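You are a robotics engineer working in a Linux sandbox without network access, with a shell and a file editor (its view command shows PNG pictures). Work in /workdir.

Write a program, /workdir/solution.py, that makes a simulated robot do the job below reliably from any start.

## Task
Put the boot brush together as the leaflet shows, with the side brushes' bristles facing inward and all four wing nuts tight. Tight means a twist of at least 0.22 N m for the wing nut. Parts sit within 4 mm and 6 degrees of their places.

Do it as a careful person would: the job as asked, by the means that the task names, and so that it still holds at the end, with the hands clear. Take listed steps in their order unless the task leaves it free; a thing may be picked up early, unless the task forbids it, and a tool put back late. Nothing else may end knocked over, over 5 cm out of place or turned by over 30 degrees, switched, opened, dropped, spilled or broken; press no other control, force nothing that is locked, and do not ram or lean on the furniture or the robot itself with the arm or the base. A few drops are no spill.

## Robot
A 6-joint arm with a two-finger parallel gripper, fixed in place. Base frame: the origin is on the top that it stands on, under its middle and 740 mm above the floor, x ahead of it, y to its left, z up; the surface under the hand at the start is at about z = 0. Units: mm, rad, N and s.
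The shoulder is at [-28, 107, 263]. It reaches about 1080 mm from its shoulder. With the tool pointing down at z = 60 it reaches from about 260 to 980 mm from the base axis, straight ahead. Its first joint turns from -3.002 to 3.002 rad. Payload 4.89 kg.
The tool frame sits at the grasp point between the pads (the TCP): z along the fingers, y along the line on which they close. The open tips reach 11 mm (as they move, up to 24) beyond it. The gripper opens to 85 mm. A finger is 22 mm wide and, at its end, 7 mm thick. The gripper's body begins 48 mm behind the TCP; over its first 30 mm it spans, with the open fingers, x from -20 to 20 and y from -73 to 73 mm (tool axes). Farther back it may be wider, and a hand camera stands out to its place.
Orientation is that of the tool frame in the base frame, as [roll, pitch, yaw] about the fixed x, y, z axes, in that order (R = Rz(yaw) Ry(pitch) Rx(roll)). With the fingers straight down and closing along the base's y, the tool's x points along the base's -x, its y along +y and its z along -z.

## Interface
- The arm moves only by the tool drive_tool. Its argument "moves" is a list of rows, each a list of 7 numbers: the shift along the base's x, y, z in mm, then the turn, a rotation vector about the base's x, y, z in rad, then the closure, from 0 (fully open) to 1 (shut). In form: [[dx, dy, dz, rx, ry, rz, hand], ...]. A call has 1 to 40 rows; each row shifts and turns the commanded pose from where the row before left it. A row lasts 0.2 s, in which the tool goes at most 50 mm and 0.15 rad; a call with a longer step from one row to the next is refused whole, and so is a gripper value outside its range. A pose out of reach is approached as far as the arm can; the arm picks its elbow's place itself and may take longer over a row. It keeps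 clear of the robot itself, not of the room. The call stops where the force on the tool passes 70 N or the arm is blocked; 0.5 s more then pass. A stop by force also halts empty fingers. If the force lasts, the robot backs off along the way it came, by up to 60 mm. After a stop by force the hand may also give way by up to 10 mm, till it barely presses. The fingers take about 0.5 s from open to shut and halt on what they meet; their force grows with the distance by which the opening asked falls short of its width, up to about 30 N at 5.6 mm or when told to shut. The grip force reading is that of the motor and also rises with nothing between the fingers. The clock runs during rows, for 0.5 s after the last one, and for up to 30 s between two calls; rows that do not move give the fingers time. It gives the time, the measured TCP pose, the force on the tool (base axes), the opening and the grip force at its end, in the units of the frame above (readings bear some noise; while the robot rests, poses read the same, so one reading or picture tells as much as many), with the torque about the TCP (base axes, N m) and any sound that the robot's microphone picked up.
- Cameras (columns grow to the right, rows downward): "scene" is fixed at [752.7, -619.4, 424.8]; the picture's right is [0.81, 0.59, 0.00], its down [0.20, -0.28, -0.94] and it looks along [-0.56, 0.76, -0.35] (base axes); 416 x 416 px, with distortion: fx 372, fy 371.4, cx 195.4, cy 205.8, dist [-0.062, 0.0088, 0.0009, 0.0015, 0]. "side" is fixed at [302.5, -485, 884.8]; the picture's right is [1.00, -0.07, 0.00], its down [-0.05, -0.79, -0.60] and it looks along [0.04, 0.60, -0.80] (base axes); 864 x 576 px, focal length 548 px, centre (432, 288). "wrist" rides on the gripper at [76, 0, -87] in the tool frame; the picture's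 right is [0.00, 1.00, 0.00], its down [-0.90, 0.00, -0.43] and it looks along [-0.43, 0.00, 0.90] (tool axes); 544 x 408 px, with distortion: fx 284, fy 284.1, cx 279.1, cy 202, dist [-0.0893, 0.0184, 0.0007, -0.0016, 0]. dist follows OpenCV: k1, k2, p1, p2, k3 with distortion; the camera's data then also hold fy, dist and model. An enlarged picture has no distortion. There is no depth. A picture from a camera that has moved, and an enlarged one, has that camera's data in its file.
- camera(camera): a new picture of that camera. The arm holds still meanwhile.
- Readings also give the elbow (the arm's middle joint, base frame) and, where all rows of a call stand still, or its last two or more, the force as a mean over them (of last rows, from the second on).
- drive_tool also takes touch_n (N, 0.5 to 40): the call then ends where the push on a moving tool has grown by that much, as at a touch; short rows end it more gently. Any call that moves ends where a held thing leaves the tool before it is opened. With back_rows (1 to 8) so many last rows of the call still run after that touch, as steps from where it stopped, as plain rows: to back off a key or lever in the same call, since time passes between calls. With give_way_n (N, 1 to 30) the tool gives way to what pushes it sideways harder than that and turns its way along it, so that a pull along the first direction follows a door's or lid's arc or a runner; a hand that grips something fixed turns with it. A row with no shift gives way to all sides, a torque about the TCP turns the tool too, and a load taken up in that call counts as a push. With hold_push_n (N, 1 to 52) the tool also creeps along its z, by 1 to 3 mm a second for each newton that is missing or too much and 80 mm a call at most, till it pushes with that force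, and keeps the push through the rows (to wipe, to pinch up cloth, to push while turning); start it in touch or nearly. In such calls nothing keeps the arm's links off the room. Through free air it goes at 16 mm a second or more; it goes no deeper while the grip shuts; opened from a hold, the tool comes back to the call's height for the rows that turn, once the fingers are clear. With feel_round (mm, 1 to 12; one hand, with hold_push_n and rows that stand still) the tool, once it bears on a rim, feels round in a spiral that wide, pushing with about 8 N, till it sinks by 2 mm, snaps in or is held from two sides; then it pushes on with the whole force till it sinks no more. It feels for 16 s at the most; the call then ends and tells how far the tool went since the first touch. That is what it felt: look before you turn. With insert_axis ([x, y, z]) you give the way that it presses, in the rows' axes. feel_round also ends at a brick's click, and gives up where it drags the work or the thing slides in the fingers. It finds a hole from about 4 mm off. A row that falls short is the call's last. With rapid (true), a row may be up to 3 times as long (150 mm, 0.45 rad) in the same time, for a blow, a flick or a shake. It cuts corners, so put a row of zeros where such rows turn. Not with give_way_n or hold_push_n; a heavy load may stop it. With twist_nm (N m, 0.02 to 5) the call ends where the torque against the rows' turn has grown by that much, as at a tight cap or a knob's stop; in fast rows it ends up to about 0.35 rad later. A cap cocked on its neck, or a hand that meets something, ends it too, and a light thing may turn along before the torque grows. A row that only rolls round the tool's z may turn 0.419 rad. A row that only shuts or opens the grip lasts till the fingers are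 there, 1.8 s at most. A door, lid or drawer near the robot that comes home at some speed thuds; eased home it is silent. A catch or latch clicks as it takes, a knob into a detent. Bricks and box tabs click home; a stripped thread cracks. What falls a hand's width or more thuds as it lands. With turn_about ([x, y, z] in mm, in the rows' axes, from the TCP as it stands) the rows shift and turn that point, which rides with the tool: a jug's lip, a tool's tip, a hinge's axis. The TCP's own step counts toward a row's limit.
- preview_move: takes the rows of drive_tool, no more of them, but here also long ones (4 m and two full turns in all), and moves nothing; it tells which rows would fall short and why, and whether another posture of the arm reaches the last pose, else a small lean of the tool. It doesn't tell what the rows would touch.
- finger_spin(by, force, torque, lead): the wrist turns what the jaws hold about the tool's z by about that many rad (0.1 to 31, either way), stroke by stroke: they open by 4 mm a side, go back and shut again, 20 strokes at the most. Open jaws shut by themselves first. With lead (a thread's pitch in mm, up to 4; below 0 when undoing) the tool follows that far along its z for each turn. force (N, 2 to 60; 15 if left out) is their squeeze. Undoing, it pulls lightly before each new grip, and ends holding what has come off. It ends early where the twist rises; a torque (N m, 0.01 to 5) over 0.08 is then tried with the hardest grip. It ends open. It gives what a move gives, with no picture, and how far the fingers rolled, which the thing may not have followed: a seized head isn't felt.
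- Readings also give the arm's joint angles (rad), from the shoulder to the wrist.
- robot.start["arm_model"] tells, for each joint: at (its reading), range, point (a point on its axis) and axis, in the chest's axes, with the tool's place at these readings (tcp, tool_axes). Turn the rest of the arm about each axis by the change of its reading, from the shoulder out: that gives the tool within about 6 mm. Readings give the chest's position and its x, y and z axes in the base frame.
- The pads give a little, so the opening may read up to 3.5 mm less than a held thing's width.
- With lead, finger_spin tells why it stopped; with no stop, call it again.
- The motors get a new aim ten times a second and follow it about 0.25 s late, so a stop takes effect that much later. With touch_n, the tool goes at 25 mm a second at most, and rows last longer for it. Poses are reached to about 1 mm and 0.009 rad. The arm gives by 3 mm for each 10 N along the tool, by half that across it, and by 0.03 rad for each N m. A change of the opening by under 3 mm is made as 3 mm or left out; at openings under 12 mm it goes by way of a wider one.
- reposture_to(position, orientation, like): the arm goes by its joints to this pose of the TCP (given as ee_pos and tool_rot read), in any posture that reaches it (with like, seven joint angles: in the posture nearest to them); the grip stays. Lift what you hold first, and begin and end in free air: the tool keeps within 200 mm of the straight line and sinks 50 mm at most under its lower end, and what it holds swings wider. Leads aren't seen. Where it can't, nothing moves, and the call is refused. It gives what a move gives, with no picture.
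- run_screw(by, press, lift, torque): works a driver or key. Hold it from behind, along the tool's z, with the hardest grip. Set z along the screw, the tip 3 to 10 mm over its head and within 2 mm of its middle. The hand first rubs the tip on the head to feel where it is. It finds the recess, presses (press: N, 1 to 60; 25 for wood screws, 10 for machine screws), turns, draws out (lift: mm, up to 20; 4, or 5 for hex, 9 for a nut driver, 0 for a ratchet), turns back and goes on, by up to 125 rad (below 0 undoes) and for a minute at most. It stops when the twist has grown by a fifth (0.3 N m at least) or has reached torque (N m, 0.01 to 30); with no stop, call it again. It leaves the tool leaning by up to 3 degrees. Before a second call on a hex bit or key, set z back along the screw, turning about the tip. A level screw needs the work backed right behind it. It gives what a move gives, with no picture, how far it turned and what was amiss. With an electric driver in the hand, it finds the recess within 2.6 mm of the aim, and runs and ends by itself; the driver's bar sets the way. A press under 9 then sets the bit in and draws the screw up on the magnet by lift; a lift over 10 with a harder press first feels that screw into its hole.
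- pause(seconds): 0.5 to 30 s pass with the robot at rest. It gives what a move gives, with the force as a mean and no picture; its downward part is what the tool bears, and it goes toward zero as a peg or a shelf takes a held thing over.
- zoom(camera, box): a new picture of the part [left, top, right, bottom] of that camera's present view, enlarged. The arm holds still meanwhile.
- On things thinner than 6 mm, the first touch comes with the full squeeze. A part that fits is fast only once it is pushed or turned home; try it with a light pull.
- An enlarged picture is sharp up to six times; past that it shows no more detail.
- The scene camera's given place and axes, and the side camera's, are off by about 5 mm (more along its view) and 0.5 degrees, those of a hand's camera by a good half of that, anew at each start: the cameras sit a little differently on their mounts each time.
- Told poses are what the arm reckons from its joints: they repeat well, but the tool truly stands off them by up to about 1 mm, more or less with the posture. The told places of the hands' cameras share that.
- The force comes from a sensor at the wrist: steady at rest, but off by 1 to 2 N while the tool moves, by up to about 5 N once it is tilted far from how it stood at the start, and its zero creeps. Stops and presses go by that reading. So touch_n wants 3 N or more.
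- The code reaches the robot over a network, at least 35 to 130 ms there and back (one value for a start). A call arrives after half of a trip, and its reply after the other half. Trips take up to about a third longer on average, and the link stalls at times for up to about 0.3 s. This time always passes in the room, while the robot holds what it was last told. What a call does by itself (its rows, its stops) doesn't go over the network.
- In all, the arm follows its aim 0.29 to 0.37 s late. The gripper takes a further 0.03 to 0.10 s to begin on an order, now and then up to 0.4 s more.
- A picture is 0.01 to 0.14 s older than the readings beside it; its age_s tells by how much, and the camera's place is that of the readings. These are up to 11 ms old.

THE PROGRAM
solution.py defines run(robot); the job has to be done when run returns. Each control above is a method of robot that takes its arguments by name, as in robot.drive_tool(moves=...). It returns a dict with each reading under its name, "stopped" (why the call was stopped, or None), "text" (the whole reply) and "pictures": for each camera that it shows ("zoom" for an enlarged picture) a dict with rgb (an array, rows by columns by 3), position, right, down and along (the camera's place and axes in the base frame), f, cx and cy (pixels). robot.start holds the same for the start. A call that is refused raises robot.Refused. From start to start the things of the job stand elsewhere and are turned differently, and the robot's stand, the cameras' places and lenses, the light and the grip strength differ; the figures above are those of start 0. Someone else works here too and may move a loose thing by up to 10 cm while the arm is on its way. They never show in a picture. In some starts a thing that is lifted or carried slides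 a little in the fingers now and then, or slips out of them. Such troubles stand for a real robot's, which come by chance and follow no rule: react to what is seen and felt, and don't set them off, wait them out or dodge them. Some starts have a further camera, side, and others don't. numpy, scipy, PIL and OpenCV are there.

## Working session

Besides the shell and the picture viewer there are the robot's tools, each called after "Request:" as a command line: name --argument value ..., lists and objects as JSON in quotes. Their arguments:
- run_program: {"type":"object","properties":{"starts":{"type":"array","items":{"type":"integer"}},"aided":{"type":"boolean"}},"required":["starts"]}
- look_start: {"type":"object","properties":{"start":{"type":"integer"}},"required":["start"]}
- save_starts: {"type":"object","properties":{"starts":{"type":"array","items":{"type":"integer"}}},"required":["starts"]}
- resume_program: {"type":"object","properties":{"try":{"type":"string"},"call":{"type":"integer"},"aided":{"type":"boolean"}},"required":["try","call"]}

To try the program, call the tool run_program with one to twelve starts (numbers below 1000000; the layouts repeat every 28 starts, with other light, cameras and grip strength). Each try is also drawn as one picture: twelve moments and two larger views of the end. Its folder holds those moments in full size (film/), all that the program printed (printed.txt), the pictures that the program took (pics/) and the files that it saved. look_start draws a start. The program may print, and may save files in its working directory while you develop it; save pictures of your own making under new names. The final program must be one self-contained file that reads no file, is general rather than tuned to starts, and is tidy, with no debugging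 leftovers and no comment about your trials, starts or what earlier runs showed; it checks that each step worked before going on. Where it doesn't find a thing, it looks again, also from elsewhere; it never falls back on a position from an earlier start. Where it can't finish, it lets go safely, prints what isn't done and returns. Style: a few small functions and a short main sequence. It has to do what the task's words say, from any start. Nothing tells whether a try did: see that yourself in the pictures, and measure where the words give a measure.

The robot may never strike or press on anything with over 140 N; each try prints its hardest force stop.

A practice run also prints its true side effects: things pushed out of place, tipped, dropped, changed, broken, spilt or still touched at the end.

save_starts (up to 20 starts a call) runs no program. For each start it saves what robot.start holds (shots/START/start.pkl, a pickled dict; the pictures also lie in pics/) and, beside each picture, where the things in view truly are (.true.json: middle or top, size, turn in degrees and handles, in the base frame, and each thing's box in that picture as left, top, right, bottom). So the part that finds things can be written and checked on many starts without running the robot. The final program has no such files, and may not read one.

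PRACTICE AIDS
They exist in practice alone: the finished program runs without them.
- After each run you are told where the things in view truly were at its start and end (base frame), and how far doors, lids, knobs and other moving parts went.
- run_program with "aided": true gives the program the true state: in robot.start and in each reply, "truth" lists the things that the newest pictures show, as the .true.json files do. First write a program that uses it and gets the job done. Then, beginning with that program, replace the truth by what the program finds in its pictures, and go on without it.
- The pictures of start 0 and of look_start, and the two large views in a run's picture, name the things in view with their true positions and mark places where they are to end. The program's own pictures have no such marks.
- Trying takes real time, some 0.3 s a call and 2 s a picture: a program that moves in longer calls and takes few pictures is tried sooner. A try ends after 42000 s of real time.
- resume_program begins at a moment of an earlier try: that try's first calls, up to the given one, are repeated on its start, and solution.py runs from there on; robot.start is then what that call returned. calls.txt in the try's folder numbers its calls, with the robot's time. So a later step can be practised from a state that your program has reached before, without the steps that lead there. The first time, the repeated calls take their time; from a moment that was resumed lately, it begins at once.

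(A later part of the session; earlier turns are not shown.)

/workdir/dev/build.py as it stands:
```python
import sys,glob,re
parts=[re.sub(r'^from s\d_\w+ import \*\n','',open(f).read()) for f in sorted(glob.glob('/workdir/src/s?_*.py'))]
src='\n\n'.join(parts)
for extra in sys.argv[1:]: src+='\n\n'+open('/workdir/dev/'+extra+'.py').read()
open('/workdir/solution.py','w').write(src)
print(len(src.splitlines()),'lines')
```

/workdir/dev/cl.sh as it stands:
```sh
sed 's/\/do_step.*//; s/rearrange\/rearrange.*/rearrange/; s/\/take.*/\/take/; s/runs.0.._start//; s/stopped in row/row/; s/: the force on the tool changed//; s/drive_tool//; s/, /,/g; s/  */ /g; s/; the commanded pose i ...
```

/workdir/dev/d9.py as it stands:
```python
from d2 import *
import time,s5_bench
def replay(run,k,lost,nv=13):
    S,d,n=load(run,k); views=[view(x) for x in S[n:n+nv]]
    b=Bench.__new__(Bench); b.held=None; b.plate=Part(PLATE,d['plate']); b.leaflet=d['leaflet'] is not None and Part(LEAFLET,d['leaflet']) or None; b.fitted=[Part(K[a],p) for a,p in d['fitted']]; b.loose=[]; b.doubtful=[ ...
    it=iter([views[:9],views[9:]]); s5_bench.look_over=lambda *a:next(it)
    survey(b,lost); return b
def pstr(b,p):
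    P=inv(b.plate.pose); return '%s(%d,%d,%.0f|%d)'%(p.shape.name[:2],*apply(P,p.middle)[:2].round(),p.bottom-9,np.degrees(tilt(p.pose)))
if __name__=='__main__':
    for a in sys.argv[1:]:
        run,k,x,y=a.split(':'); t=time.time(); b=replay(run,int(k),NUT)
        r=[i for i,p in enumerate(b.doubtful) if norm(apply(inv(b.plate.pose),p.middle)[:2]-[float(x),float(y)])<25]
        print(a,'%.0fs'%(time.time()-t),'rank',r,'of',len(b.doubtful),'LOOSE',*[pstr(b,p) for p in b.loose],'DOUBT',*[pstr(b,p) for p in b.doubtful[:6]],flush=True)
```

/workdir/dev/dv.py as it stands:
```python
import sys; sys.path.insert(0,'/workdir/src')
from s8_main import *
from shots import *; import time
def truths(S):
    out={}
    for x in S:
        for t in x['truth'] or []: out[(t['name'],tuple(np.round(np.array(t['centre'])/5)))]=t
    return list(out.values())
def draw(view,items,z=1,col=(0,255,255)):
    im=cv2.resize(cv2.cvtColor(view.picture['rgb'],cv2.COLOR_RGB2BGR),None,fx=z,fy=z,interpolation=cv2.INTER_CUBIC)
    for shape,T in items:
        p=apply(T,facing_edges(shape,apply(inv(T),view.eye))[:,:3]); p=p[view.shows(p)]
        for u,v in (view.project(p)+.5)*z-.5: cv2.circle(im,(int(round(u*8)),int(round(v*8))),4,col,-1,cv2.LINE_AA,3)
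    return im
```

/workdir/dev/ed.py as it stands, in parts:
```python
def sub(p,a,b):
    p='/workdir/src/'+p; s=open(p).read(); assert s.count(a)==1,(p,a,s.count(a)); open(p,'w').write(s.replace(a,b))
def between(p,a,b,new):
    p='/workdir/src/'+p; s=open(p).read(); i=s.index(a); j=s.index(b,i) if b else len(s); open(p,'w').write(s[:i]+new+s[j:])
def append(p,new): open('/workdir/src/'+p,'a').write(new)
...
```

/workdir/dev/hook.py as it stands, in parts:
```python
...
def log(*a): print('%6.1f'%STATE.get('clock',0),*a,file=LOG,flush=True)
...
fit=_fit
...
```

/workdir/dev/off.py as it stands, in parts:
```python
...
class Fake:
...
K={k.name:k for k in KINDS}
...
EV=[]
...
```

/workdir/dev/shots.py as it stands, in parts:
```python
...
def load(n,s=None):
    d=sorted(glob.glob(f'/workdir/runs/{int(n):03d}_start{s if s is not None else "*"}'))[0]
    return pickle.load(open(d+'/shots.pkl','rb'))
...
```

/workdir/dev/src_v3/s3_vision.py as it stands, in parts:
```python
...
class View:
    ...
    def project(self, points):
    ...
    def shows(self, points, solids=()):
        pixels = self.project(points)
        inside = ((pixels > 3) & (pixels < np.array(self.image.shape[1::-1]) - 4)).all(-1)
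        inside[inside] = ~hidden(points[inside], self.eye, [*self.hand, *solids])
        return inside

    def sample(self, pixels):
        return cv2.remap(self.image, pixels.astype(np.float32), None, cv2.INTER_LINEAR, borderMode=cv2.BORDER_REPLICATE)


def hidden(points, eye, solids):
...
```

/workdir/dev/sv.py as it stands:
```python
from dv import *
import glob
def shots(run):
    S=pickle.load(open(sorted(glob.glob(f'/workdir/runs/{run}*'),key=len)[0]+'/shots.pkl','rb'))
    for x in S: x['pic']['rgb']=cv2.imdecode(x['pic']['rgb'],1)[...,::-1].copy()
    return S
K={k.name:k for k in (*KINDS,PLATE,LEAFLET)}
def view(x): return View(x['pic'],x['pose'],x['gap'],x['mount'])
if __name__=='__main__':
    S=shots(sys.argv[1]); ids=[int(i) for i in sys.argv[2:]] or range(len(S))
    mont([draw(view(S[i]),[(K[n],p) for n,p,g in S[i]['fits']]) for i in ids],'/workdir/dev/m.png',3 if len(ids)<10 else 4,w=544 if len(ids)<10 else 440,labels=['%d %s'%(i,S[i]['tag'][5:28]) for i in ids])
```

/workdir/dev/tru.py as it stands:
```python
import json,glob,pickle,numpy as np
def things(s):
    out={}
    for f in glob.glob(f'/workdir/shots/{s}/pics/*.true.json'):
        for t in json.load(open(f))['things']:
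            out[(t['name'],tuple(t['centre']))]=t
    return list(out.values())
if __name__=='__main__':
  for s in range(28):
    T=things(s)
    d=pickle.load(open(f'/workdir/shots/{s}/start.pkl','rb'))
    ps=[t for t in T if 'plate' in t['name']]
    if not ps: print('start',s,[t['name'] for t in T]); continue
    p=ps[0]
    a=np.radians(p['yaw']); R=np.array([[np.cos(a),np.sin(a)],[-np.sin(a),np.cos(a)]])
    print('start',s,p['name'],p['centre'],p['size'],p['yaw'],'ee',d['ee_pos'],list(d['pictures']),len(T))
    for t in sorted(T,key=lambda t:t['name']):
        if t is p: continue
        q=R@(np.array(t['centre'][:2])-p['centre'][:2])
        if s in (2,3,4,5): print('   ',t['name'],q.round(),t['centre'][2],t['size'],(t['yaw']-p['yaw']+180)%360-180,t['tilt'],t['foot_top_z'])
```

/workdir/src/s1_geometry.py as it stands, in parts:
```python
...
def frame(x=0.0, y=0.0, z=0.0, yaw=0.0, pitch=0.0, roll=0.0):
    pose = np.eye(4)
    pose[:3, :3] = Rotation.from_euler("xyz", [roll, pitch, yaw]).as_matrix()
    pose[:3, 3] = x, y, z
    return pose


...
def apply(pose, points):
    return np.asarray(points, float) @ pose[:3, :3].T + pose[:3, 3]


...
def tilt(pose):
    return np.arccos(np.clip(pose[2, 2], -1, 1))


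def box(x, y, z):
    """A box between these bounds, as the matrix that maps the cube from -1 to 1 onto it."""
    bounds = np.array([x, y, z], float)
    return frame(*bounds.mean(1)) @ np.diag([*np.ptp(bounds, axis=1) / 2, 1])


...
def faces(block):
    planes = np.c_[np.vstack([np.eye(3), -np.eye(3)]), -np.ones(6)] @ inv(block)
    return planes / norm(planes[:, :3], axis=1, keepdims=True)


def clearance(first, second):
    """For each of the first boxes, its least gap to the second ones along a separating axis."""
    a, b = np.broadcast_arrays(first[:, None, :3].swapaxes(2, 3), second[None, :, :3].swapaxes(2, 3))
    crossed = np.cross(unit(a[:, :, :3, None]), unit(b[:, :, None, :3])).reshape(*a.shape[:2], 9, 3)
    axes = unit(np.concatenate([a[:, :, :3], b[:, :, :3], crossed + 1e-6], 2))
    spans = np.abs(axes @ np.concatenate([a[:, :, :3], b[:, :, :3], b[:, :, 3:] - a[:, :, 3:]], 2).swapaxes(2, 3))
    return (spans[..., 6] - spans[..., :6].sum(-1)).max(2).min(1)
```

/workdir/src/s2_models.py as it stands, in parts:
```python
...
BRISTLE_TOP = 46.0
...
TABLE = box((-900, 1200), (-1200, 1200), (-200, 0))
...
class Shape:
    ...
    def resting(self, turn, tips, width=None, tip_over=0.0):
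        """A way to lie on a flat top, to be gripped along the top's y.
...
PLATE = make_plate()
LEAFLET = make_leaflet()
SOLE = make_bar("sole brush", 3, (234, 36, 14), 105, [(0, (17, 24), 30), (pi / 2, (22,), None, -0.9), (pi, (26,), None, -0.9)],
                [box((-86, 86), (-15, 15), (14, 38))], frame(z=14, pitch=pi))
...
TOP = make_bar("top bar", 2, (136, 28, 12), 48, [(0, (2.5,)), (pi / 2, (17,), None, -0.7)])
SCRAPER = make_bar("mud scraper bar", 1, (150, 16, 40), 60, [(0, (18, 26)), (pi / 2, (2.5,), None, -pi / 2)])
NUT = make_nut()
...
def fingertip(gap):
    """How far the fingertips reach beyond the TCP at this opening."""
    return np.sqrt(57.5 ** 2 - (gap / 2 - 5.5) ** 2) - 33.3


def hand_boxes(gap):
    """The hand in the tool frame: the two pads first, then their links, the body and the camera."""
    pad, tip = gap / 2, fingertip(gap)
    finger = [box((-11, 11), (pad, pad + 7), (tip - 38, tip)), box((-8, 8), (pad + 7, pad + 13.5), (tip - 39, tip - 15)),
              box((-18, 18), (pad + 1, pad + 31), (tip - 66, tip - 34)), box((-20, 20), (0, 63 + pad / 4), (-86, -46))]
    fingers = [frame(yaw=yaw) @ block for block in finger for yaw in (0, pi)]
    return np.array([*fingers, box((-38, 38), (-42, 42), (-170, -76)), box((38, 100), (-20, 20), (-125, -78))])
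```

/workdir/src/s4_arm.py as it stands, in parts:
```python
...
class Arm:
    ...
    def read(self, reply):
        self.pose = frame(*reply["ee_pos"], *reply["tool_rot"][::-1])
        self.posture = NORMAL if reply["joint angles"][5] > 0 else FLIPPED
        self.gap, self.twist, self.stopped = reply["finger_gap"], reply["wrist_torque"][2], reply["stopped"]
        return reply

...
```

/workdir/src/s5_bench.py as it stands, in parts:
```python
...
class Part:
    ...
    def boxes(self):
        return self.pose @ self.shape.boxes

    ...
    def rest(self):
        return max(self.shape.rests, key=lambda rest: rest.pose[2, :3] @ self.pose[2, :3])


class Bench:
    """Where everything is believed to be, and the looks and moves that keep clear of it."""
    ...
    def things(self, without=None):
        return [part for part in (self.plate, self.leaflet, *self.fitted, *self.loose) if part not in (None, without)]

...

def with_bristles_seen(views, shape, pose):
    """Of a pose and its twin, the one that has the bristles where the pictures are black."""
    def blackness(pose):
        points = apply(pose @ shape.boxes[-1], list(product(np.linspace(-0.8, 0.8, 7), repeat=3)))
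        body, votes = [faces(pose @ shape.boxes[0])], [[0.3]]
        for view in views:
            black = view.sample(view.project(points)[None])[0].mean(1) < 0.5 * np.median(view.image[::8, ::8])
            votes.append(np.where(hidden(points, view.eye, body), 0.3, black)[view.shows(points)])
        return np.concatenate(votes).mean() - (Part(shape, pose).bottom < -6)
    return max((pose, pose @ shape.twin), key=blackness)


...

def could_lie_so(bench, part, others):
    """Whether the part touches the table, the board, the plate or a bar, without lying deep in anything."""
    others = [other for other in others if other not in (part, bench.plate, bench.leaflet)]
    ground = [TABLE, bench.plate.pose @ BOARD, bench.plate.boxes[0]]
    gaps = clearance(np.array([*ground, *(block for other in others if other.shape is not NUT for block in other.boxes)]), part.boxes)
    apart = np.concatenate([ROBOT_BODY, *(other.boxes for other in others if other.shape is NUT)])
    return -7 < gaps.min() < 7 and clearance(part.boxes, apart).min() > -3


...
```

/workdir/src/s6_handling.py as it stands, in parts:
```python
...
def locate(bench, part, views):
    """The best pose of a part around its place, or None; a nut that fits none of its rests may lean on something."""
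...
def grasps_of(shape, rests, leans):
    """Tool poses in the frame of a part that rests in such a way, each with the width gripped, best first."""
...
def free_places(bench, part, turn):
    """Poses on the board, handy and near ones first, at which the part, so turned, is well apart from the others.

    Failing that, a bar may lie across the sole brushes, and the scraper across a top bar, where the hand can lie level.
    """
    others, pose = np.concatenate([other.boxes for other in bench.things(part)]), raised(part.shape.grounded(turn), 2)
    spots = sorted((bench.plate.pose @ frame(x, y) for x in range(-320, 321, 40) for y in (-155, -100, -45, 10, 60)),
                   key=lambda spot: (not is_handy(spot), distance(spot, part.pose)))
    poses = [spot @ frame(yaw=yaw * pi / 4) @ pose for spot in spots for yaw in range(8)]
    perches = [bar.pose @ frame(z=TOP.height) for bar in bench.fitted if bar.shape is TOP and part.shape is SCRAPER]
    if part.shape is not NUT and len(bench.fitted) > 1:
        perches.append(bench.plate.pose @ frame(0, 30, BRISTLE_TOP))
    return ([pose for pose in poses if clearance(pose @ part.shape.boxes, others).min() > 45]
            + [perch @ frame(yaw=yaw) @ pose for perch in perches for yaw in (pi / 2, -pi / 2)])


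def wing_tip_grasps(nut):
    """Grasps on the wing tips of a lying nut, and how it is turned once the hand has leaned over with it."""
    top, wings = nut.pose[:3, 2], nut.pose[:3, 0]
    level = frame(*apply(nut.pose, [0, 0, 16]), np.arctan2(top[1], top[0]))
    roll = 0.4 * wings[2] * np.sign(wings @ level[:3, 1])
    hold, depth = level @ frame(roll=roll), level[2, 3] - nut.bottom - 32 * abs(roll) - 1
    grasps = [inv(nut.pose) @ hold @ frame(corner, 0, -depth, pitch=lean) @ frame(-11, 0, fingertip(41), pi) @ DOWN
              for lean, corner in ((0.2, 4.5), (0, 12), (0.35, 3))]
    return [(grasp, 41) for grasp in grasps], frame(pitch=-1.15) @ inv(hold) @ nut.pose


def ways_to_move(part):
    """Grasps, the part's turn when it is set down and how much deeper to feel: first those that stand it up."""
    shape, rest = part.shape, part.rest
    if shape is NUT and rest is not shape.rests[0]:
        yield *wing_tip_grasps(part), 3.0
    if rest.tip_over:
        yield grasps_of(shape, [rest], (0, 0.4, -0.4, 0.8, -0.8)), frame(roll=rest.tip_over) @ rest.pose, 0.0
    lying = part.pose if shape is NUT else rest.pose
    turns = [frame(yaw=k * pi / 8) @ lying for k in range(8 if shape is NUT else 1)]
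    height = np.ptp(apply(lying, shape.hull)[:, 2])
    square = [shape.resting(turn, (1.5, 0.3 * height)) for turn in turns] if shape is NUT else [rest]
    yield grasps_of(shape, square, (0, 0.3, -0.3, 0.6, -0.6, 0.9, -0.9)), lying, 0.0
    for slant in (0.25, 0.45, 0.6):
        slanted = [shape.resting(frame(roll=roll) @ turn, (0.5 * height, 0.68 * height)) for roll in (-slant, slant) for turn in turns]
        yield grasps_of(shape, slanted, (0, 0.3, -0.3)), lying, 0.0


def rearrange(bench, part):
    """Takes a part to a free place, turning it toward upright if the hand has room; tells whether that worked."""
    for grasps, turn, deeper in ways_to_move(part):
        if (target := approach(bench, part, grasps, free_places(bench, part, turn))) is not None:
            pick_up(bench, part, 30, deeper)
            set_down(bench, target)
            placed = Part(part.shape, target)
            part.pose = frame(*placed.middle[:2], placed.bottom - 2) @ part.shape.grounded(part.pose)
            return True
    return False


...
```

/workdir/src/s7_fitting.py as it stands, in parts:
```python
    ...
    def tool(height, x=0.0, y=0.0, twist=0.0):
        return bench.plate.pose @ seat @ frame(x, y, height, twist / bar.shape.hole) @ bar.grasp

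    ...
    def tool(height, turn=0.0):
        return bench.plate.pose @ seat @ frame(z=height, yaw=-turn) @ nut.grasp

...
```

View /workdir/dev/m.png

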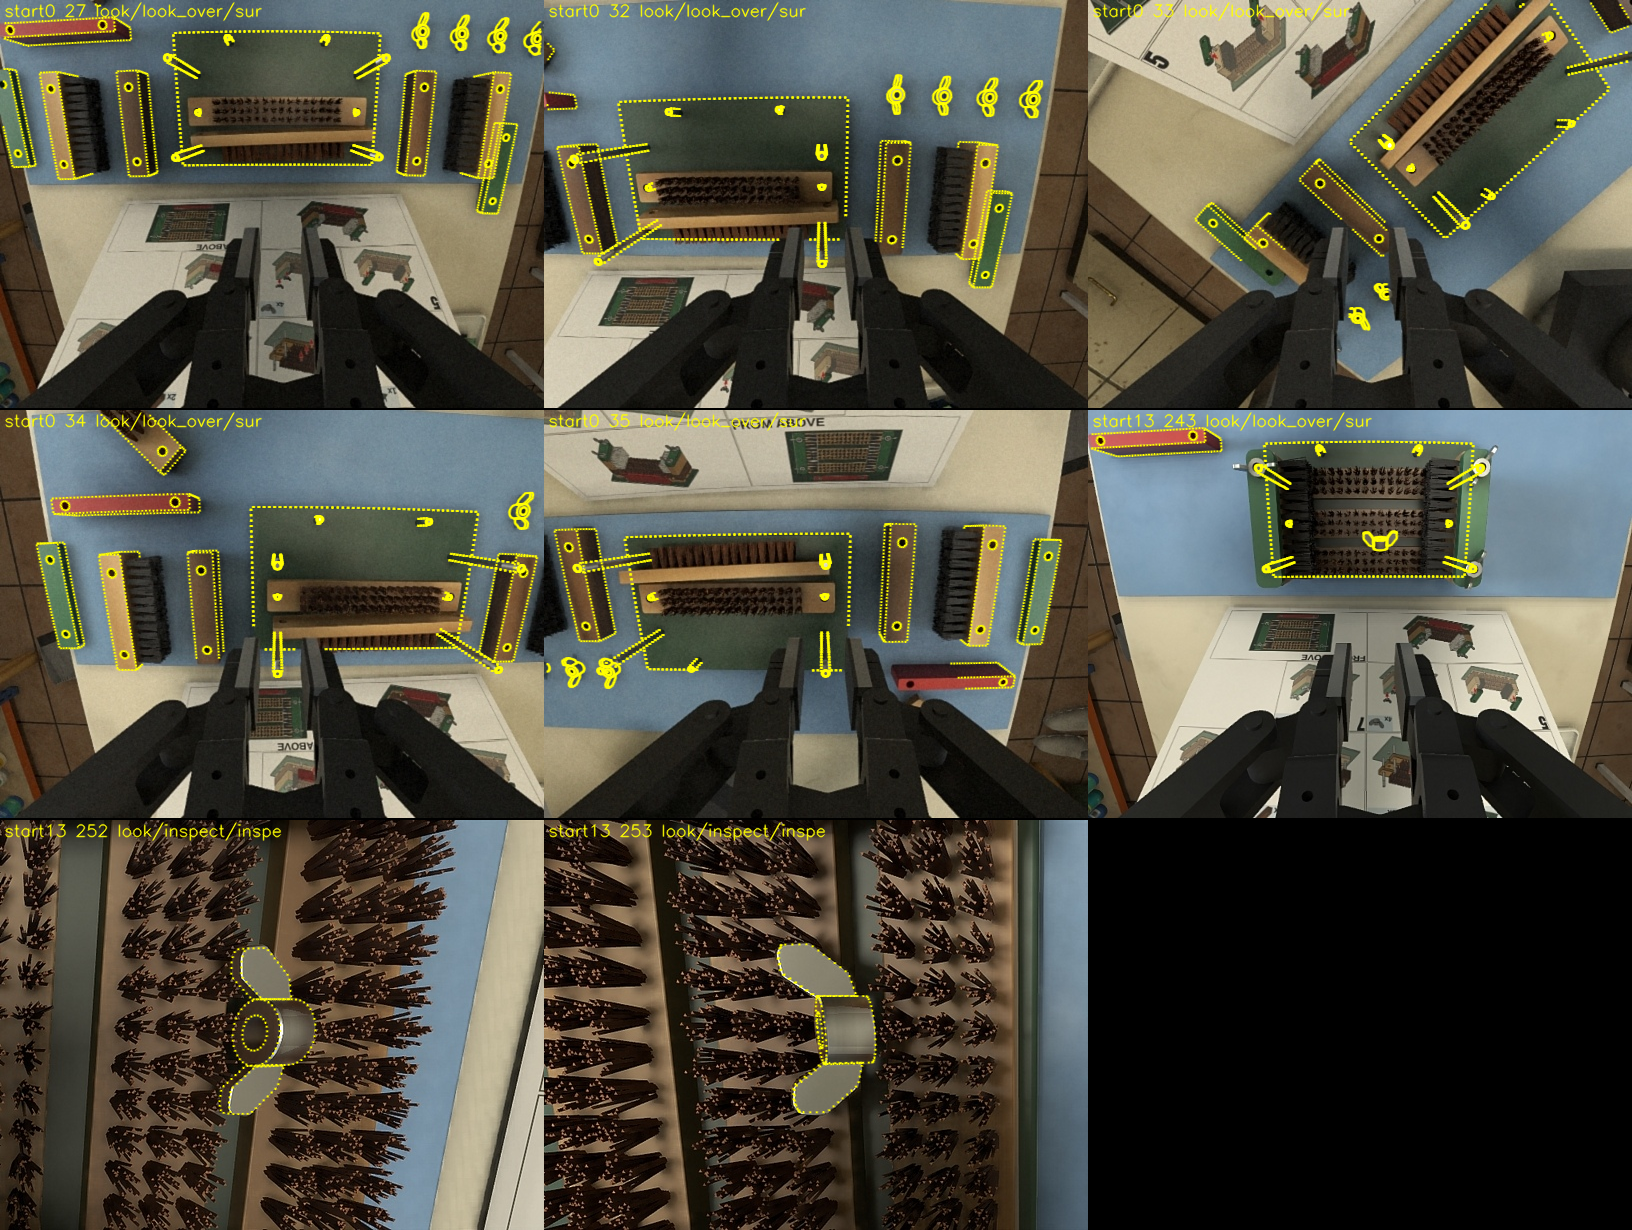

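```bash
cd /workdir/dev; cat > d13.py <<'E'
from d9 import *
import s5_bench
ll=s5_bench.list_loose; FOUND=[]
def spy(b,found): FOUND[:]=found; ll(b,found)
s5_bench.list_loose=spy
for a in sys.argv[1:]:
    run,k=a.split(':'); b=replay(run,int(k),SOLE)
    print(a,'LOOSE',*[pstr(b,p) for p in b.loose if p.shape is SOLE])
    print('  ',*['%.2f%s%s'%(q,pstr(b,p),'' if could_lie_so(b,p,b.fitted) else 'X') for q,p in sorted(FOUND,key=lambda r:-r[0]) if p.shape is SOLE][:14],flush=True)
E
python3 d13.py 023_start0:1 023_start0:2; grep -n "DROP\|SURVEY\|TRUTH\|INSPECT\|SETBACK\|REARR" ../runs/023_start21/log.txt | sh cl.sh 130 | sed -n 3,36p
```

```text
023_start0:1 LOOSE so(302,-219,-9|3)
   0.84so(0,14,7|1)X 0.84so(0,14,8|0)X 0.80so(-7,36,8|83)X 0.78so(302,-219,-9|3) 0.78so(302,-219,-9|3) 0.74so(302,-219,-13|7) 0.70so(-463,-230,17|66)X 0.58so(-16,14,7|1)X 0.55so(346,-13,107|105)X 0.54so(107,-348,69|71)X 0.53so(35,59,5|175) 0.52so(0,15,17|2)X 0.49so(29,130,-8|86) 0.45so(-34,93,67|101)X
023_start0:2 LOOSE
   0.83so(0,14,8|0)X 0.68so(119,-352,85|70)X 0.63so(-362,-120,44|104)X 0.57so(346,-39,105|104)X 0.56so(106,-354,48|71)X 0.54so(39,14,8|0)X 0.53so(397,-169,-21|75)X 0.50so(2,15,13|3)X 0.49so(391,-232,3|75)X 0.48so(107,90,82|93)X 0.48so(0,69,10|0) 0.47so(-386,-56,25|77)X 0.47so(-1,68,42|3)X 0.47so(0,16,16|4)X
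19: 148.7 INSPECT sole(-244,-163,0.3|0|0) shots 20
22: 182.3 DROP sole(0,18,133.7|0|0) call 108
23: 184.8 SETBACK dropped line_up/fit_bar
30: 259.1 SURVEY shots 23 cpu 88 sole(304,-238,-8.2|46|3) sole(-4,21,43.2|178|0)
31: 259.1 TRUTH (0,15,8.0|0|0) (-5,21,46.0|-1|0) (305,-237,-9.0|46|4)
32: 292.9 INSPECT sole(-5,21,45.3|178|0) shots 36
45: 355.7 INSPECT sole(304,-238,-9.0|46|3) shots 41
48: 384.8 DROP sole(66,-71,128.3|8|0) call 295
49: 387.2 SETBACK dropped line_up/fit_bar
55: 439.0 SURVEY shots 44 cpu 89 sole(62,-117,1.7|-169|108)
56: 439.0 TRUTH (0,15,8.0|0|0) (0,63,8.0|180|0) (64,-118,-3.0|11|110)
57: 477.8 INSPECT sole(63,-117,-0.3|-169|109) shots 57
62: 527.9 REARRANGE sole(63,-117,-0.3|-169|109) True gap 38.7 -> sole(0,30,46.0|90|179)
63: 534.6 INSPECT sole(1,30,44.8|-86|179) shots 60
68: 584.0 REARRANGE sole(1,30,44.8|-86|179) True gap 36.1 -> sole(6,30,46.0|89|128)
69: 591.6 INSPECT sole(-31,29,43.4|-89|85) shots 63
72: 613.9 SETBACK the fingers met something beside the sole brush pick_up/rearrange
78: 671.3 SURVEY shots 66 cpu 85 sole(-31,30,45.8|-89|83)
79: 671.3 TRUTH (1,14,8.0|0|0) (0,63,8.0|180|0) (-11,31,43.0|91|97)
80: 707.1 INSPECT sole(-10,31,45.5|90|90) shots 79
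85: 746.0 REARRANGE sole(-10,31,45.5|90|90) True gap 38.5 -> sole(5,30,46.0|89|38)
86: 753.6 INSPECT sole(10,29,42.9|-89|86) shots 82
89: 776.3 SETBACK the fingers met something beside the sole brush pick_up/rearrange
95: 833.5 SURVEY shots 85 cpu 93 sole(31,29,46.5|90|87)
96: 833.5 TRUTH (1,14,8.0|0|0) (0,63,8.0|180|0) (30,30,43.0|90|97)
97: 874.1 INSPECT sole(9,28,45.6|-89|82) shots 98
100: 892.0 SETBACK the fingers met something beside the sole brush pick_up/rearrange
106: 946.2 SURVEY shots 101 cpu 88 sole(28,30,45.5|90|97)
107: 946.2 TRUTH (1,14,8.0|0|0) (0,63,8.0|180|0) (30,31,43.0|90|97)
108: 986.8 INSPECT sole(9,29,44.1|-89|82) shots 114
111:1010.4 SETBACK the fingers met something beside the sole brush pick_up/rearrange
117:1068.0 SURVEY shots 117 cpu 86 
118:1068.0 TRUTH (1,14,8.0|0|0) (0,63,8.0|180|0) (31,30,43.0|90|97)
119:1103.8 INSPECT sole(405,-67,-12.8|89|93) shots 130
```

```bash
cd /workdir; for f in runs/01[6-9]_*/log.txt runs/02[0-3]_*/log.txt; do grep -A12 "REARRANGE \(sole\|spac\|side\|top\|mud\)[^|]*|[-0-9]*|\([6-9][0-9]\|1[0-9][0-9]\))" $f | grep "REARR\|INSPECT" | sed "s|^|$(echo $f | cut -c6-16) |" ; done | sh dev/cl.sh 130 | head -50; sed -n 80,87p runs/023_start21/log.txt | sh dev/cl.sh 170
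```

```text
019_start17 364.1 REARRANGE sole(30,-154,1.5|5|97) True gap 37.6 -> sole(80,-150,0.0|-179|38)
019_start17 370.8 INSPECT sole(79,-169,-0.3|-179|0) shots 44
021_start50 436.3 REARRANGE spac(-203,28,-0.2|-110|90) True gap 30.1 -> spac(320,-155,0.0|0|90)
021_start50 442.5 INSPECT spac(320,-155,-1.6|0|90) shots 54
021_start50 478.8 REARRANGE spac(320,-155,-1.6|0|90) True gap 30.1 -> spac(40,-155,0.0|-179|35)
021_start50 491.2 INSPECT spac(40,-169,-0.2|-179|0) shots 57
023_start13 512.1 REARRANGE sole(-2,-35,5.5|179|88) True gap 37.6 -> sole(1,30,46.0|-89|38)
023_start13 519.3 INSPECT sole(-32,28,45.5|-90|90) shots 60
023_start13 565.3 REARRANGE sole(-32,28,45.5|-90|90) True gap 38.4 -> sole(-1,30,46.0|89|38)
023_start13 572.6 INSPECT sole(31,32,45.9|91|91) shots 63
023_start13 612.8 REARRANGE sole(31,32,45.9|91|91) True gap 38.4 -> sole(-1,30,46.0|90|38)
023_start13 620.1 INSPECT sole(31,31,45.2|88|91) shots 66
023_start13 657.9 REARRANGE sole(31,31,45.2|88|91) True gap 38.4 -> sole(-1,30,46.0|90|38)
023_start13 665.2 INSPECT sole(32,31,46.6|92|90) shots 69
023_start13 703.6 REARRANGE sole(32,31,46.6|92|90) True gap 38.0 -> sole(-1,30,46.0|89|38)
023_start13 711.0 INSPECT sole(33,31,46.8|89|91) shots 72
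023_start13 751.6 REARRANGE sole(33,31,46.8|89|91) True gap 38.0 -> sole(-1,30,46.0|89|38)
023_start13 842.8 INSPECT sole(27,29,47.3|89|97) shots 88
023_start13 888.9 REARRANGE sole(27,29,47.3|89|97) True gap 37.6 -> sole(-1,30,46.0|89|38)
023_start13 896.2 INSPECT sole(-13,30,45.1|91|0) shots 91
023_start21 527.9 REARRANGE sole(63,-117,-0.3|-169|109) True gap 38.7 -> sole(0,30,46.0|90|179)
023_start21 534.6 INSPECT sole(1,30,44.8|-86|179) shots 60
023_start21 584.0 REARRANGE sole(1,30,44.8|-86|179) True gap 36.1 -> sole(6,30,46.0|89|128)
023_start21 591.6 INSPECT sole(-31,29,43.4|-89|85) shots 63
023_start21 707.1 INSPECT sole(-10,31,45.5|90|90) shots 79
023_start21 746.0 REARRANGE sole(-10,31,45.5|90|90) True gap 38.5 -> sole(5,30,46.0|89|38)
023_start21 753.6 INSPECT sole(10,29,42.9|-89|86) shots 82
023_start21 874.1 INSPECT sole(9,28,45.6|-89|82) shots 98
023_start21 1271.1 REARRANGE sole(30,30,44.6|90|90) True gap 38.5 -> sole(6,30,46.0|89|38)
023_start21 1278.7 INSPECT sole(11,27,44.2|-90|87) shots 149
 707.1 INSPECT sole(-10,31,45.5|90|90) shots 79
 719.3 fit sole brush [81] q 0.81 d [ 0.02 0.01 -0.07 0.02 -0.02 -0. ] [pick_up,rearrange]
 725.1 #471 {t: 5} -> [333.7,245.5,99.3] F [0.1,-0.1,-0.7] M [0.0,0.02,0.02] gap 53.9 pick_up/rearrange
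 740.0 #482 {t: 4} -> row 15 [325.6,253.8,98.5] F [-4.2,-2.0,0.7] M [0.24,-0.52,0.52] gap 38.5 set_down/rearrange
 745.1 #485 {t: 15} -> [311.9,267.4,115.4] F [-4.0,-1.9,-0.8] M [0.16,-0.42,0.49] gap 44.0 let_go/set_down/rearrange
 746.0 REARRANGE sole(-10,31,45.5|90|90) True gap 38.5 -> sole(5,30,46.0|89|38)
 753.6 INSPECT sole(10,29,42.9|-89|86) shots 82
 771.7 fit sole brush [84] q 0.81 d [ 0.48 0.03 -0.46 0.05 0.13 0.01] [pick_up,rearrange]
```

```bash
cd /workdir; grep -h -A8 "held thing left\|has slipped\|slid in" runs/01[6-9]_*/log.txt runs/02[0-2]_*/log.txt | grep -c SETBACK; for f in runs/01[6-9]_*/log.txt runs/02[0-2]_*/log.txt; do python3 - $f <<'E'
import sys,re
L=open(sys.argv[1]).read().splitlines()
for i,l in enumerate(L):
    if 'SETBACK' in l and 'held thing' in l:
        prev=[x for x in L[:i] if 'INSPECT ' in x][-1:]; nxt=[x for x in L[i:] if 'SURVEY' in x][:1]
        print(sys.argv[1][5:-8].replace('_start','/'),prev and prev[0].split('INSPECT ')[1].split(' shots')[0],'->',nxt and re.sub(r'.*cpu \d+ ','',nxt[0])[:100])
E
done
```

```text
16
019/17 sole(0,-148,-0.4|0|0) -> sole(-245,-162,-0.7|0|0) sole(32,-153,-1.4|5|97) sole(234,-272,-10.5|-46|2)
019/17 wing(-287,-36,-0.3|-134|0) -> wing(-363,-72,-1.4|28|91) wing(-273,-16,-1.4|53|0) wing(-329,-217,-9.6|-145|89)
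021/33 sole(0,-148,0.1|0|0) -> sole(-1,-129,0.6|0|0)
021/33 side(271,31,-0.1|90|0) -> side(271,30,0.2|90|0)
021/33 wing(-327,-99,0.6|97|0) -> wing(-325,-96,0.9|89|0) wing(-393,-67,-7.4|91|86) wing(-294,-228,-6.1|-88|88)
021/33 wing(-394,-65,-8.5|91|81) -> 
021/45 wing(-288,-48,-1.2|-121|89) -> wing(-285,-42,-1.1|64|0)
021/50 spac(-195,10,-0.7|102|0) -> spac(189,31,-0.8|90|0) spac(-203,28,-1.4|68|87)
022/32 wing(-342,129,-9.0|15|91) -> wing(-314,37,0.1|39|92)
022/36 top (325,-20,-0.2|165|0) -> top (325,-21,0.2|164|0)
022/36 wing(-171,-60,-0.2|-5|90) -> wing(-173,-67,0.3|6|90) wing(-350,-65,-0.4|27|90) wing(-244,-76,0.3|-133|90) wing(-327,-234,-9.9|124
022/44 spac(190,30,-0.3|90|0) -> spac(185,29,-0.3|92|0)
022/78 spac(-194,11,-0.5|102|0) -> spac(-190,13,0.1|103|0) spac(189,30,0.7|90|0)
022/78 top (348,32,-0.4|90|0) -> top (351,31,-0.3|89|0)
```

```bash
cd /workdir; cp -r src dev/src_v4; cat dev/ed.py; python3 - <<'E'
import sys; sys.path.insert(0,'dev')
from ed import *
sub(M,"box((-38, 38), (-42, 42), (-170, -76))","box((-50, 50), (-46, 46), (-170, -76))")
sub(M,"(pi / 2, (22,), None, -0.9), (pi, (26,), None, -0.9)]","(1.69, (22,), None, -1.02), (pi, (26,), None, -0.9)]")
between(B,"def with_bristles_seen","def could_lie_so",'''def with_bristles_seen(views, shape, pose, others):
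    """Of a pose and its twin, the one that could rest so and has the bristles in free space where the pictures are black."""
    def credit(part):
        points = apply(part.boxes[-1], list(product(np.linspace(-0.8, 0.8, 7), repeat=3)))
        body, votes = [faces(part.boxes[0])], [[0.3]]
        for view in views:
            black = view.sample(view.project(points)[None])[0].mean(1) < 0.5 * np.median(view.image[::8, ::8])
            votes.append(np.where(hidden(points, view.eye, body), 0.3, black)[view.shows(points)])
        buried = clearance(part.boxes[-1:], np.concatenate([[TABLE], *(other.boxes for other in others)])).min() < -7
        return np.concatenate(votes).mean() - buried - 1.5 * tilt(part.pose @ inv(part.rest.pose))

    pose = pose @ frame(yaw=pi * (pose[2, 1] < -0.5))
    return max(Part(shape, pose), Part(shape, pose @ shape.twin), key=credit)


def fit_loose(views, shape, guess, others=(), reach=7.0):
    """Fits a part with the slope that was guessed, unless the pictures clearly show another."""
    pivot = frame(*Part(shape, guess).middle)
    level = fit(views, shape, guess, (10, 10, 6, 0.002, 0.002, 0.2), reach, others, pivot)
    tilted = fit(views, shape, level.pose, (10, 10, 6, 0.15, 0.15, 0.2), reach, others, pivot)
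    best = tilted if tilted.quality > level.quality + 0.06 else level
    return best.quality * min(1, best.sightings / 1.2), with_bristles_seen(views, shape, best.pose, others)


''')
E
sed -n '/def with_bristles_seen/,/def could_lie_so/p' src/s5_bench.py | tail -8; cat src/s1_geometry.py
```

```text
def sub(p,a,b):
    p='/workdir/src/'+p; s=open(p).read(); assert s.count(a)==1,(p,a,s.count(a)); open(p,'w').write(s.replace(a,b))
def between(p,a,b,new):
    p='/workdir/src/'+p; s=open(p).read(); i=s.index(a); j=s.index(b,i) if b else len(s); open(p,'w').write(s[:i]+new+s[j:])
def append(p,new): open('/workdir/src/'+p,'a').write(new)
G,M,V,A,B,H,F,R='s1_geometry.py s2_models.py s3_vision.py s4_arm.py s5_bench.py s6_handling.py s7_fitting.py s8_main.py'.split()
    pivot = frame(*Part(shape, guess).middle)
    level = fit(views, shape, guess, (10, 10, 6, 0.002, 0.002, 0.2), reach, others, pivot)
    tilted = fit(views, shape, level.pose, (10, 10, 6, 0.15, 0.15, 0.2), reach, others, pivot)
    best = tilted if tilted.quality > level.quality + 0.06 else level
    return best.quality * min(1, best.sightings / 1.2), with_bristles_seen(views, shape, best.pose, others)


def could_lie_so(bench, part, others):
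"""Assembles the boot brush.

The hand camera finds every part by matching a model of its edges. Poses are 4 x 4 matrices in the base
frame; lengths are in mm, angles in rad. The plate's frame has x along its long side, y away from the
scraper pins and z = 0 at its underside.
"""
from functools import cache
from itertools import islice, product
from types import SimpleNamespace

import cv2
import numpy as np
from numpy import pi
from numpy.linalg import inv, norm
from scipy.spatial.transform import Rotation


# ---------------------------------------------------------------- geometry

def frame(x=0.0, y=0.0, z=0.0, yaw=0.0, pitch=0.0, roll=0.0):
    pose = np.eye(4)
    pose[:3, :3] = Rotation.from_euler("xyz", [roll, pitch, yaw]).as_matrix()
    pose[:3, 3] = x, y, z
    return pose


def nudge(change):
    """The pose for a shift and a rotation vector, or one for each row of them."""
    change = np.array(change, float)
    pose = np.tile(np.eye(4), (*change.shape[:-1], 1, 1))
    pose[..., :3, 3], pose[..., :3, :3] = change[..., :3], Rotation.from_rotvec(change[..., 3:]).as_matrix()
    return pose


def apply(pose, points):
    return np.asarray(points, float) @ pose[:3, :3].T + pose[:3, 3]


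def unit(vectors):
    return vectors / np.maximum(norm(vectors, axis=-1, keepdims=True), 1e-9)


def step_between(start, end):
    """Shift and rotation vector, in base axes, that lead from one pose to another."""
    turn = Rotation.from_matrix(end[:3, :3] @ start[:3, :3].T).as_rotvec()
    return np.r_[end[:3, 3] - start[:3, 3], turn]


def stepped(pose, step):
    moved = nudge(step) @ pose
    moved[:3, 3] = pose[:3, 3] + step[:3]
    return moved


def raised(pose, by):
    return frame(z=by) @ pose


def distance(first, second):
    return norm(first[:3, 3] - second[:3, 3])


def is_alike(first, second):
    return distance(first, second) < 4 and norm(step_between(first, second)[3:]) < 0.1


def tilt(pose):
    return np.arccos(np.clip(pose[2, 2], -1, 1))


def box(x, y, z):
    """A box between these bounds, as the matrix that maps the cube from -1 to 1 onto it."""
    bounds = np.array([x, y, z], float)
    return frame(*bounds.mean(1)) @ np.diag([*np.ptp(bounds, axis=1) / 2, 1])


def corners(boxes):
    return (boxes @ np.array(list(product((-1, 1), (-1, 1), (-1, 1), (1,)))).T)[:, :3].swapaxes(1, 2).reshape(-1, 3)


def faces(block):
    planes = np.c_[np.vstack([np.eye(3), -np.eye(3)]), -np.ones(6)] @ inv(block)
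    return planes / norm(planes[:, :3], axis=1, keepdims=True)


def clearance(first, second):
    """For each of the first boxes, its least gap to the second ones along a separating axis."""
    a, b = np.broadcast_arrays(first[:, None, :3].swapaxes(2, 3), second[None, :, :3].swapaxes(2, 3))
    crossed = np.cross(unit(a[:, :, :3, None]), unit(b[:, :, None, :3])).reshape(*a.shape[:2], 9, 3)
    axes = unit(np.concatenate([a[:, :, :3], b[:, :, :3], crossed + 1e-6], 2))
    spans = np.abs(axes @ np.concatenate([a[:, :, :3], b[:, :, :3], b[:, :, 3:] - a[:, :, 3:]], 2).swapaxes(2, 3))
    return (spans[..., 6] - spans[..., :6].sum(-1)).max(2).min(1)
```

```bash
cd /workdir; python3 - <<'E'
import sys; sys.path.insert(0,'dev')
from ed import *
sub(M,"(1.69, (22,), None, -1.02)","(1.69, (22,), None, -0.9)")
between(H,"    Failing that, a bar may lie across","    others, pose =",'''    Failing that, the scraper may lie across a top bar or the sole brushes, where the hand can lie level.
    """
''')
between(H,"    perches = [bar.pose","def wing_tip_grasps",'''    perches = [*(bar.pose @ frame(z=TOP.height) for bar in bench.fitted if bar.shape is TOP), bench.plate.pose @ frame(0, 30, BRISTLE_TOP)]
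    return ([pose for pose in poses if clearance(pose @ part.shape.boxes, others).min() > 45]
            + [perch @ frame(yaw=yaw) @ pose for perch in perches for yaw in (pi / 2, -pi / 2) if part.shape is SCRAPER])


''')
sub(H,"def wing_tip_grasps(nut):\n    \"\"\"Grasps on the wing tips of a lying nut, and how","def wing_tip_grasps(nut, share):\n    \"\"\"Grasps on the wing tips of a lying nut, this share of the way down, and how")
sub(H,"hold, depth = level @ frame(roll=roll), level[2, 3] - nut.bottom - 32 * abs(roll) - 1","hold, depth = level @ frame(roll=roll), share * (level[2, 3] - nut.bottom - 32 * abs(roll) - 1)")
between(H,"    shape, rest = part.shape, part.rest\n    if shape is NUT and","def rearrange",'''    shape, rest = part.shape, part.rest
    is_lying_nut = shape is NUT and rest is not shape.rests[0]
    if is_lying_nut:
        yield *wing_tip_grasps(part, 1), 3.0
    if rest.tip_over:
        yield grasps_of(shape, [rest], (0, 0.4, -0.4, 0.8, -0.8)), frame(roll=rest.tip_over) @ rest.pose, 0.0
    lying = part.pose if shape is NUT else rest.pose
    turns = [frame(yaw=k * pi / 8) @ lying for k in range(8 if shape is NUT else 1)]
    height = np.ptp(apply(lying, shape.hull)[:, 2])
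    square = [shape.resting(turn, (1.5, 0.3 * height)) for turn in turns] if shape is NUT else [rest]
    yield grasps_of(shape, square, (0, 0.3, -0.3, 0.6, -0.6, 0.9, -0.9)), lying, 0.0
    for slant in (0.25, 0.45, 0.6):
        slanted = [shape.resting(frame(roll=roll) @ turn, (0.5 * height, 0.68 * height)) for roll in (-slant, slant) for turn in turns]
        yield grasps_of(shape, slanted, (0, 0.3, -0.3)), lying, 0.0
    for share in (0.5, 0, -0.1) if is_lying_nut else ():
        yield *wing_tip_grasps(part, share), 3.0


''')
E
cd dev; cat > d14.py <<'E'
from d9 import *
import s6_handling,re,pickle
fl=s6_handling.fit_loose; Q=[]
def spy(*a):
    r=fl(*a); Q.append(r); return r
s6_handling.fit_loose=spy
for run in sys.argv[1:]:
    S=shots(run); out=[]
    L=open('/workdir/runs/%s/log.txt'%run).read()
    for m in re.finditer(r'INSPECT(-FAILED)? (\w+) ?\((\S+)\) shots (\d+)',L):
        i=int(m[4]); name,pose,_=S[i]['fits'][-1]
        t=float(m[3].split('|')[2])
        if name=='wing nut' or (t<20 and not m[1]): continue
        fs=sorted((int(f.split('survey')[1][:-4]),f) for f in glob.glob('/workdir/runs/%s/survey*.pkl'%run)); d=pickle.load(open([f for n,f in fs if n<i][-1],'rb'))
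        b=Bench.__new__(Bench); b.held=None; b.plate=Part(PLATE,d['plate']); b.leaflet=d['leaflet'] is not None and Part(LEAFLET,d['leaflet']) or None; b.fitted=[Part(K[a],p) for a,p in d['fitted']]; b.loose=[]
        Q.clear(); r=locate(b,Part(K[name],pose),[view(S[i]),view(S[i+1])])
        q=max([q for q,p in Q if could_lie_so(b,p,b.things())],default=0)
        err=None
        if r is not None and S[i]['truth']: err=min([norm(np.array(t['centre'])-Part(K[name],r).middle) for s in S[i:i+2] for t in s['truth'] if t['name']==name],default=999)
        out.append('%d q%.2f %s e%s'%(i,q,r is not None and pstr(b,Part(K[name],r)),err and round(err)))
    print(run,*out,sep='; ',flush=True)
E
(python3 d14.py 023_start0 023_start13 019_start17 > /tmp/a.txt & python3 d14.py 023_start21 021_start50 023_start10 023_start2 023_start3 > /tmp/b.txt; wait); cat /tmp/a.txt /tmp/b.txt; python3 d13.py 023_start0:1
```

```text
023_start0; 55 q0.56 so(-42,111,2|89) e65; 71 q0.53 False eNone; 73 q0.46 False eNone; 75 q0.59 so(-407,-37,-13|98) e410; 77 q0.57 so(-33,110,3|91) e59; 93 q0.48 False eNone; 95 q0.52 False eNone; 111 q0.20 False eNone; 113 q0.57 so(-408,-55,-0|96) e413; 129 q0.48 False eNone; 131 q0.61 so(3,109,-7|96) e58
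023_start13; 41 q0.87 so(-2,-35,6|88) e1; 57 q0.86 so(-2,-38,7|96) e3; 60 q0.80 so(-29,27,46|96) e3; 63 q0.78 so(31,31,46|91) e1; 66 q0.84 so(31,31,45|91) e0; 69 q0.78 so(32,30,46|90) e2; 72 q0.80 so(33,31,46|91) e1; 88 q0.79 so(27,28,48|97) e3
019_start17; 41 q0.76 so(30,-153,2|97) eNone
023_start21; 57 q0.77 so(64,-120,2|98) e2; 60 q0.86 so(1,30,45|179) e2; 63 q0.80 so(-31,29,44|85) e20; 79 q0.79 so(-10,31,45|90) e1; 82 q0.79 so(29,30,44|93) e2; 98 q0.75 so(28,28,47|97) e4; 114 q0.76 so(28,29,46|97) e3; 130 q0.69 so(405,-72,-13|93) e392; 146 q0.77 so(30,30,45|90) e1; 149 q0.75 so(30,28,46|92) e1
021_start50; 51 q0.76 sp(-203,27,0|90) eNone; 54 q0.74 sp(320,-154,-3|93) eNone
023_start10
023_start2
023_start3
023_start0:1 LOOSE so(302,-219,-9|3) so(-7,56,8|94)
   0.84so(0,14,7|1)X 0.84so(0,14,8|0)X 0.79so(-7,56,8|94) 0.78so(302,-219,-9|3) 0.78so(302,-219,-9|3) 0.74so(302,-219,-13|7) 0.70so(-446,-230,11|113)X 0.58so(-16,14,7|1)X 0.53so(35,59,5|175) 0.52so(0,15,17|2)X 0.47so(-100,89,83|102)X 0.46so(53,89,90|102)X 0.46so(58,117,-9|106)X 0.45so(-22,93,69|101)X
```

```bash
cd /workdir; python3 dev/build.py; cd dev; cat off.py; cat mkstate.py; cat e12.py
```

```text
1316 lines
import sys,time; sys.path.insert(0,'/workdir/src')
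from tru import things
src=open('/workdir/solution.py').read()
exec(src[:src.index('import pickle, time as _time')] if 'import pickle, time as _time' in src else src)
np.set_printoptions(suppress=True,precision=1,linewidth=200)
class Fake:
    Refused=RuntimeError
    def __init__(s): s.pose=frame(400,100,300)@DOWN; s.post=1; s.gap=85; s.start=s.reply(); s.flips=0; s.rows=0
    def reply(s): return dict(ee_pos=s.pose[:3,3].tolist(),tool_rot=Rotation.from_matrix(s.pose[:3,:3]).as_euler('xyz').tolist(),finger_gap=s.gap,wrist_torque=[0,0,0],stopped=None,text='',**{'joint angles':[0]*5+[s.post,0]})
    def drive_tool(s,moves,**k):
        for m in moves:
            assert norm(m[:3])<=50 and norm(m[3:6])<=.419,m
            s.pose=stepped(s.pose,np.array(m[:6])); s.gap=85*(1-m[6]); s.rows+=1
        return s.reply()
    def preview_move(s,moves):
        p=s.pose; ok=True
        for m in moves: p=stepped(p,np.array(m[:6])); ok&=bool(in_reach(p,s.post))
        return dict(text='every row is in reach' if ok else 'no')
    def reposture_to(s,**k): s.post*=-1; s.flips+=1; return s.reply()
Bench.look=lambda s,*a:None
K={k.name:k for k in KINDS}
def bench_for(st,seed=0):
    rng=np.random.default_rng(seed+st); T=things(st); b=Bench(Fake())
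    P=[t for t in T if 'plate' in t['name']]
    opts=[(329,230,-45),(395,-70,-90),(345,-70,-90),(470,88,-45),(364,194,-45)]
    if P: x,y,a=*P[0]['centre'][:2],P[0]['yaw']
    else: x,y,a=min(opts,key=lambda o:min(norm(apply(frame(o[0],o[1],0,np.radians(o[2])),[0,-148,0])[:2]-t['centre'][:2]) for t in T if 'sole' in t['name']))
    b.plate=Part(PLATE,frame(x,y,9,np.radians(a)))
    L=[t for t in T if 'leaflet' in t['name']]
    b.leaflet=Part(LEAFLET,frame(*L[0]['centre'][:2],0,np.radians(L[0]['yaw'])) if L else b.plate.pose@frame(20,234,-9))
    for t in T:
        if t['name'] not in K: continue
        sh=K[t['name']]; z=9 if t['centre'][2]>12 else 0
        rest=sh.rests[1+rng.integers(2)] if sh is NUT and t['tilt']>45 else sh.rests[0]
        b.loose.append(Part(sh,frame(*t['centre'][:2],z,np.radians(t['yaw']))@rest.pose))
    return b
def pstr(b,p):
    P=inv(b.plate.pose); return '%s(%d,%d|%d|%d)'%(p.shape.name[:4],*apply(P,p.middle)[:2].round(),np.degrees(heading_of(P@p.pose)),np.degrees(tilt(p.pose)))
EV=[]
def inspect(b,part):
    h=heading_of(part.pose)
    for sign in (-1,1):
        if part.shape is NUT: b.view_from_above(part.middle+apply(frame(yaw=h),[0,sign*70,0]),120,h)
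        else: b.view_from_above(part.middle+apply(frame(yaw=h),[sign*40,sign*20,0]),150,h+pi/2)
    return True
def pick_up(b,part,*a,**k):
    tool=part.pose@part.grasp; b.arm.move(tool); b.arm.grip(part.width); b.held=part; b.arm.move(way_in(tool,50)); part.before=pstr(b,part); part.lean=tilt(tool@DOWN); part.tool=tool
_sd=set_down
def set_down(b,target):
    part=b.held; _sd(b,target)
    r=max(part.shape.rests,key=lambda r:r.pose[2,:3]@target[2,:3]+(.3 if r is part.shape.rests[0] else 0))
    part.pose=frame(*target[:2,3],Part(part.shape,target).bottom-2,heading_of(target))@r.pose
    EV.append('%s l%.1f>%s'%(part.before,part.lean,pstr(b,part)))
def job(st,seed=0):
    b=bench_for(st,seed); EV.clear(); t=time.time()
    for step,shape,seats in STEPS:
        try:
            seat=take(b,shape,seats,HUB_GRASPS,-2.38) if shape is NUT else take(b,shape,seats,[g for g in grasps_of(shape,shape.rests[:1],(0,.2,.4,.6)) if shows_hole(shape,g[0])])
            part=b.held
            if part.lean>.25: EV.append('%s lean %.1f'%(part.before,part.lean))
            for aside in sorted((-45,45),key=lambda y:-norm(apply(seat,[0,y,0])[:2]-[0,90])):
                if b.go(b.plate.pose@raised(seat,STUD_TOP+18-seat[2,3])@frame(y=aside)@part.grasp): break
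            else: raise Setback('no line up')
            b.arm.move(b.plate.pose@seat@part.grasp); let_go(b)
        except Setback as e:
            EV.append('FAIL %s: %s'%(e,[pstr(b,p) for p in b.loose if p.shape is shape])); b.held=None
            part=[p for p in b.loose if p.shape is shape][0]; seat=seats[0]; b.arm.move(raised(b.arm.aim,60))
        part.pose=b.plate.pose@seat; b.loose.remove(part); b.fitted.append(part)
    print(st,'%.0fs'%(time.time()-t),'flips',b.arm.robot.flips,'; '.join(EV),flush=True)
if __name__=='__main__':
    for st in map(int,sys.argv[1:]): job(st)
import pickle,sys,base64
d=open(sys.argv[1],'rb').read()
open('/workdir/dev/state.py','w').write('''import base64
def restore(robot):
    d=pickle.loads(base64.b64decode(%r)); b=Bench(robot); b.mount=d['mount']; b.lens=b.look(); K={k.name:k for k in KINDS}
    b.plate=Part(PLATE,d['plate']); b.leaflet=Part(LEAFLET,d['leaflet']); b.arm.opening=b.arm.gap
    b.loose=[Part(K[n],p) for n,p in d['loose']]; b.fitted=[Part(K[n],p) for n,p in d['fitted']]
    return b
'''%base64.b64encode(d))
def experiment(robot):
    b=restore(robot); survey(b); assemble(b)
```

```bash
cd /workdir/dev; cat > d15.py <<'E'
from off import *
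import pickle,glob
from sv import shots
for run,f,i in (('023_start13','survey239',253),('023_start3','survey151',165)):
    S=shots(run); d=pickle.load(open('/workdir/runs/%s/%s.pkl'%(run,f),'rb')); b=Bench(Fake()); b.plate=Part(PLATE,d['plate']); b.leaflet=Part(LEAFLET,d['leaflet']); b.fitted=[Part(K[a],p) for a,p in d['fitted']]
    part=Part(NUT,S[i]['fits'][-1][1]); b.loose=[part]; EV.clear(); t=time.time()
    print(run,rearrange(b,part),EV,'%.0fs'%(time.time()-t),getattr(part,'width',0), hasattr(part,'tool') and (inv(b.plate.pose)@part.tool@frame(z=fingertip(part.width))).round(2))
E
python3 d15.py; (timeout 560 python3 off.py $(seq 0 13) > /tmp/a.txt & timeout 560 python3 off.py $(seq 14 27) > /tmp/b.txt; wait); cat /tmp/a.txt /tmp/b.txt | wc -l; grep -c FAIL /tmp/a.txt /tmp/b.txt; grep FAIL /tmp/a.txt /tmp/b.txt | cut -c1-300
```

```text
023_start13 False [] 7s 0 False
023_start3 False [] 8s 0 False
28
/tmp/a.txt:1
/tmp/b.txt:0
/tmp/a.txt:5 23s flips 3 FAIL no sole brush can be taken: ['sole(0,-148|0|0)']; wing(-179,-101|-169|89) l0.1>wing(-282,-47|145|0); wing(-347,-76|122|89) l0.2>wing(-322,-47|145|0); wing(-296,-227|-89|89) l0.0>wing(-312,-108|-134|89); wing(-315,-105|-134|89) l0.2>wing(-322,-47|145|0); wing(-394,-66|91
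```

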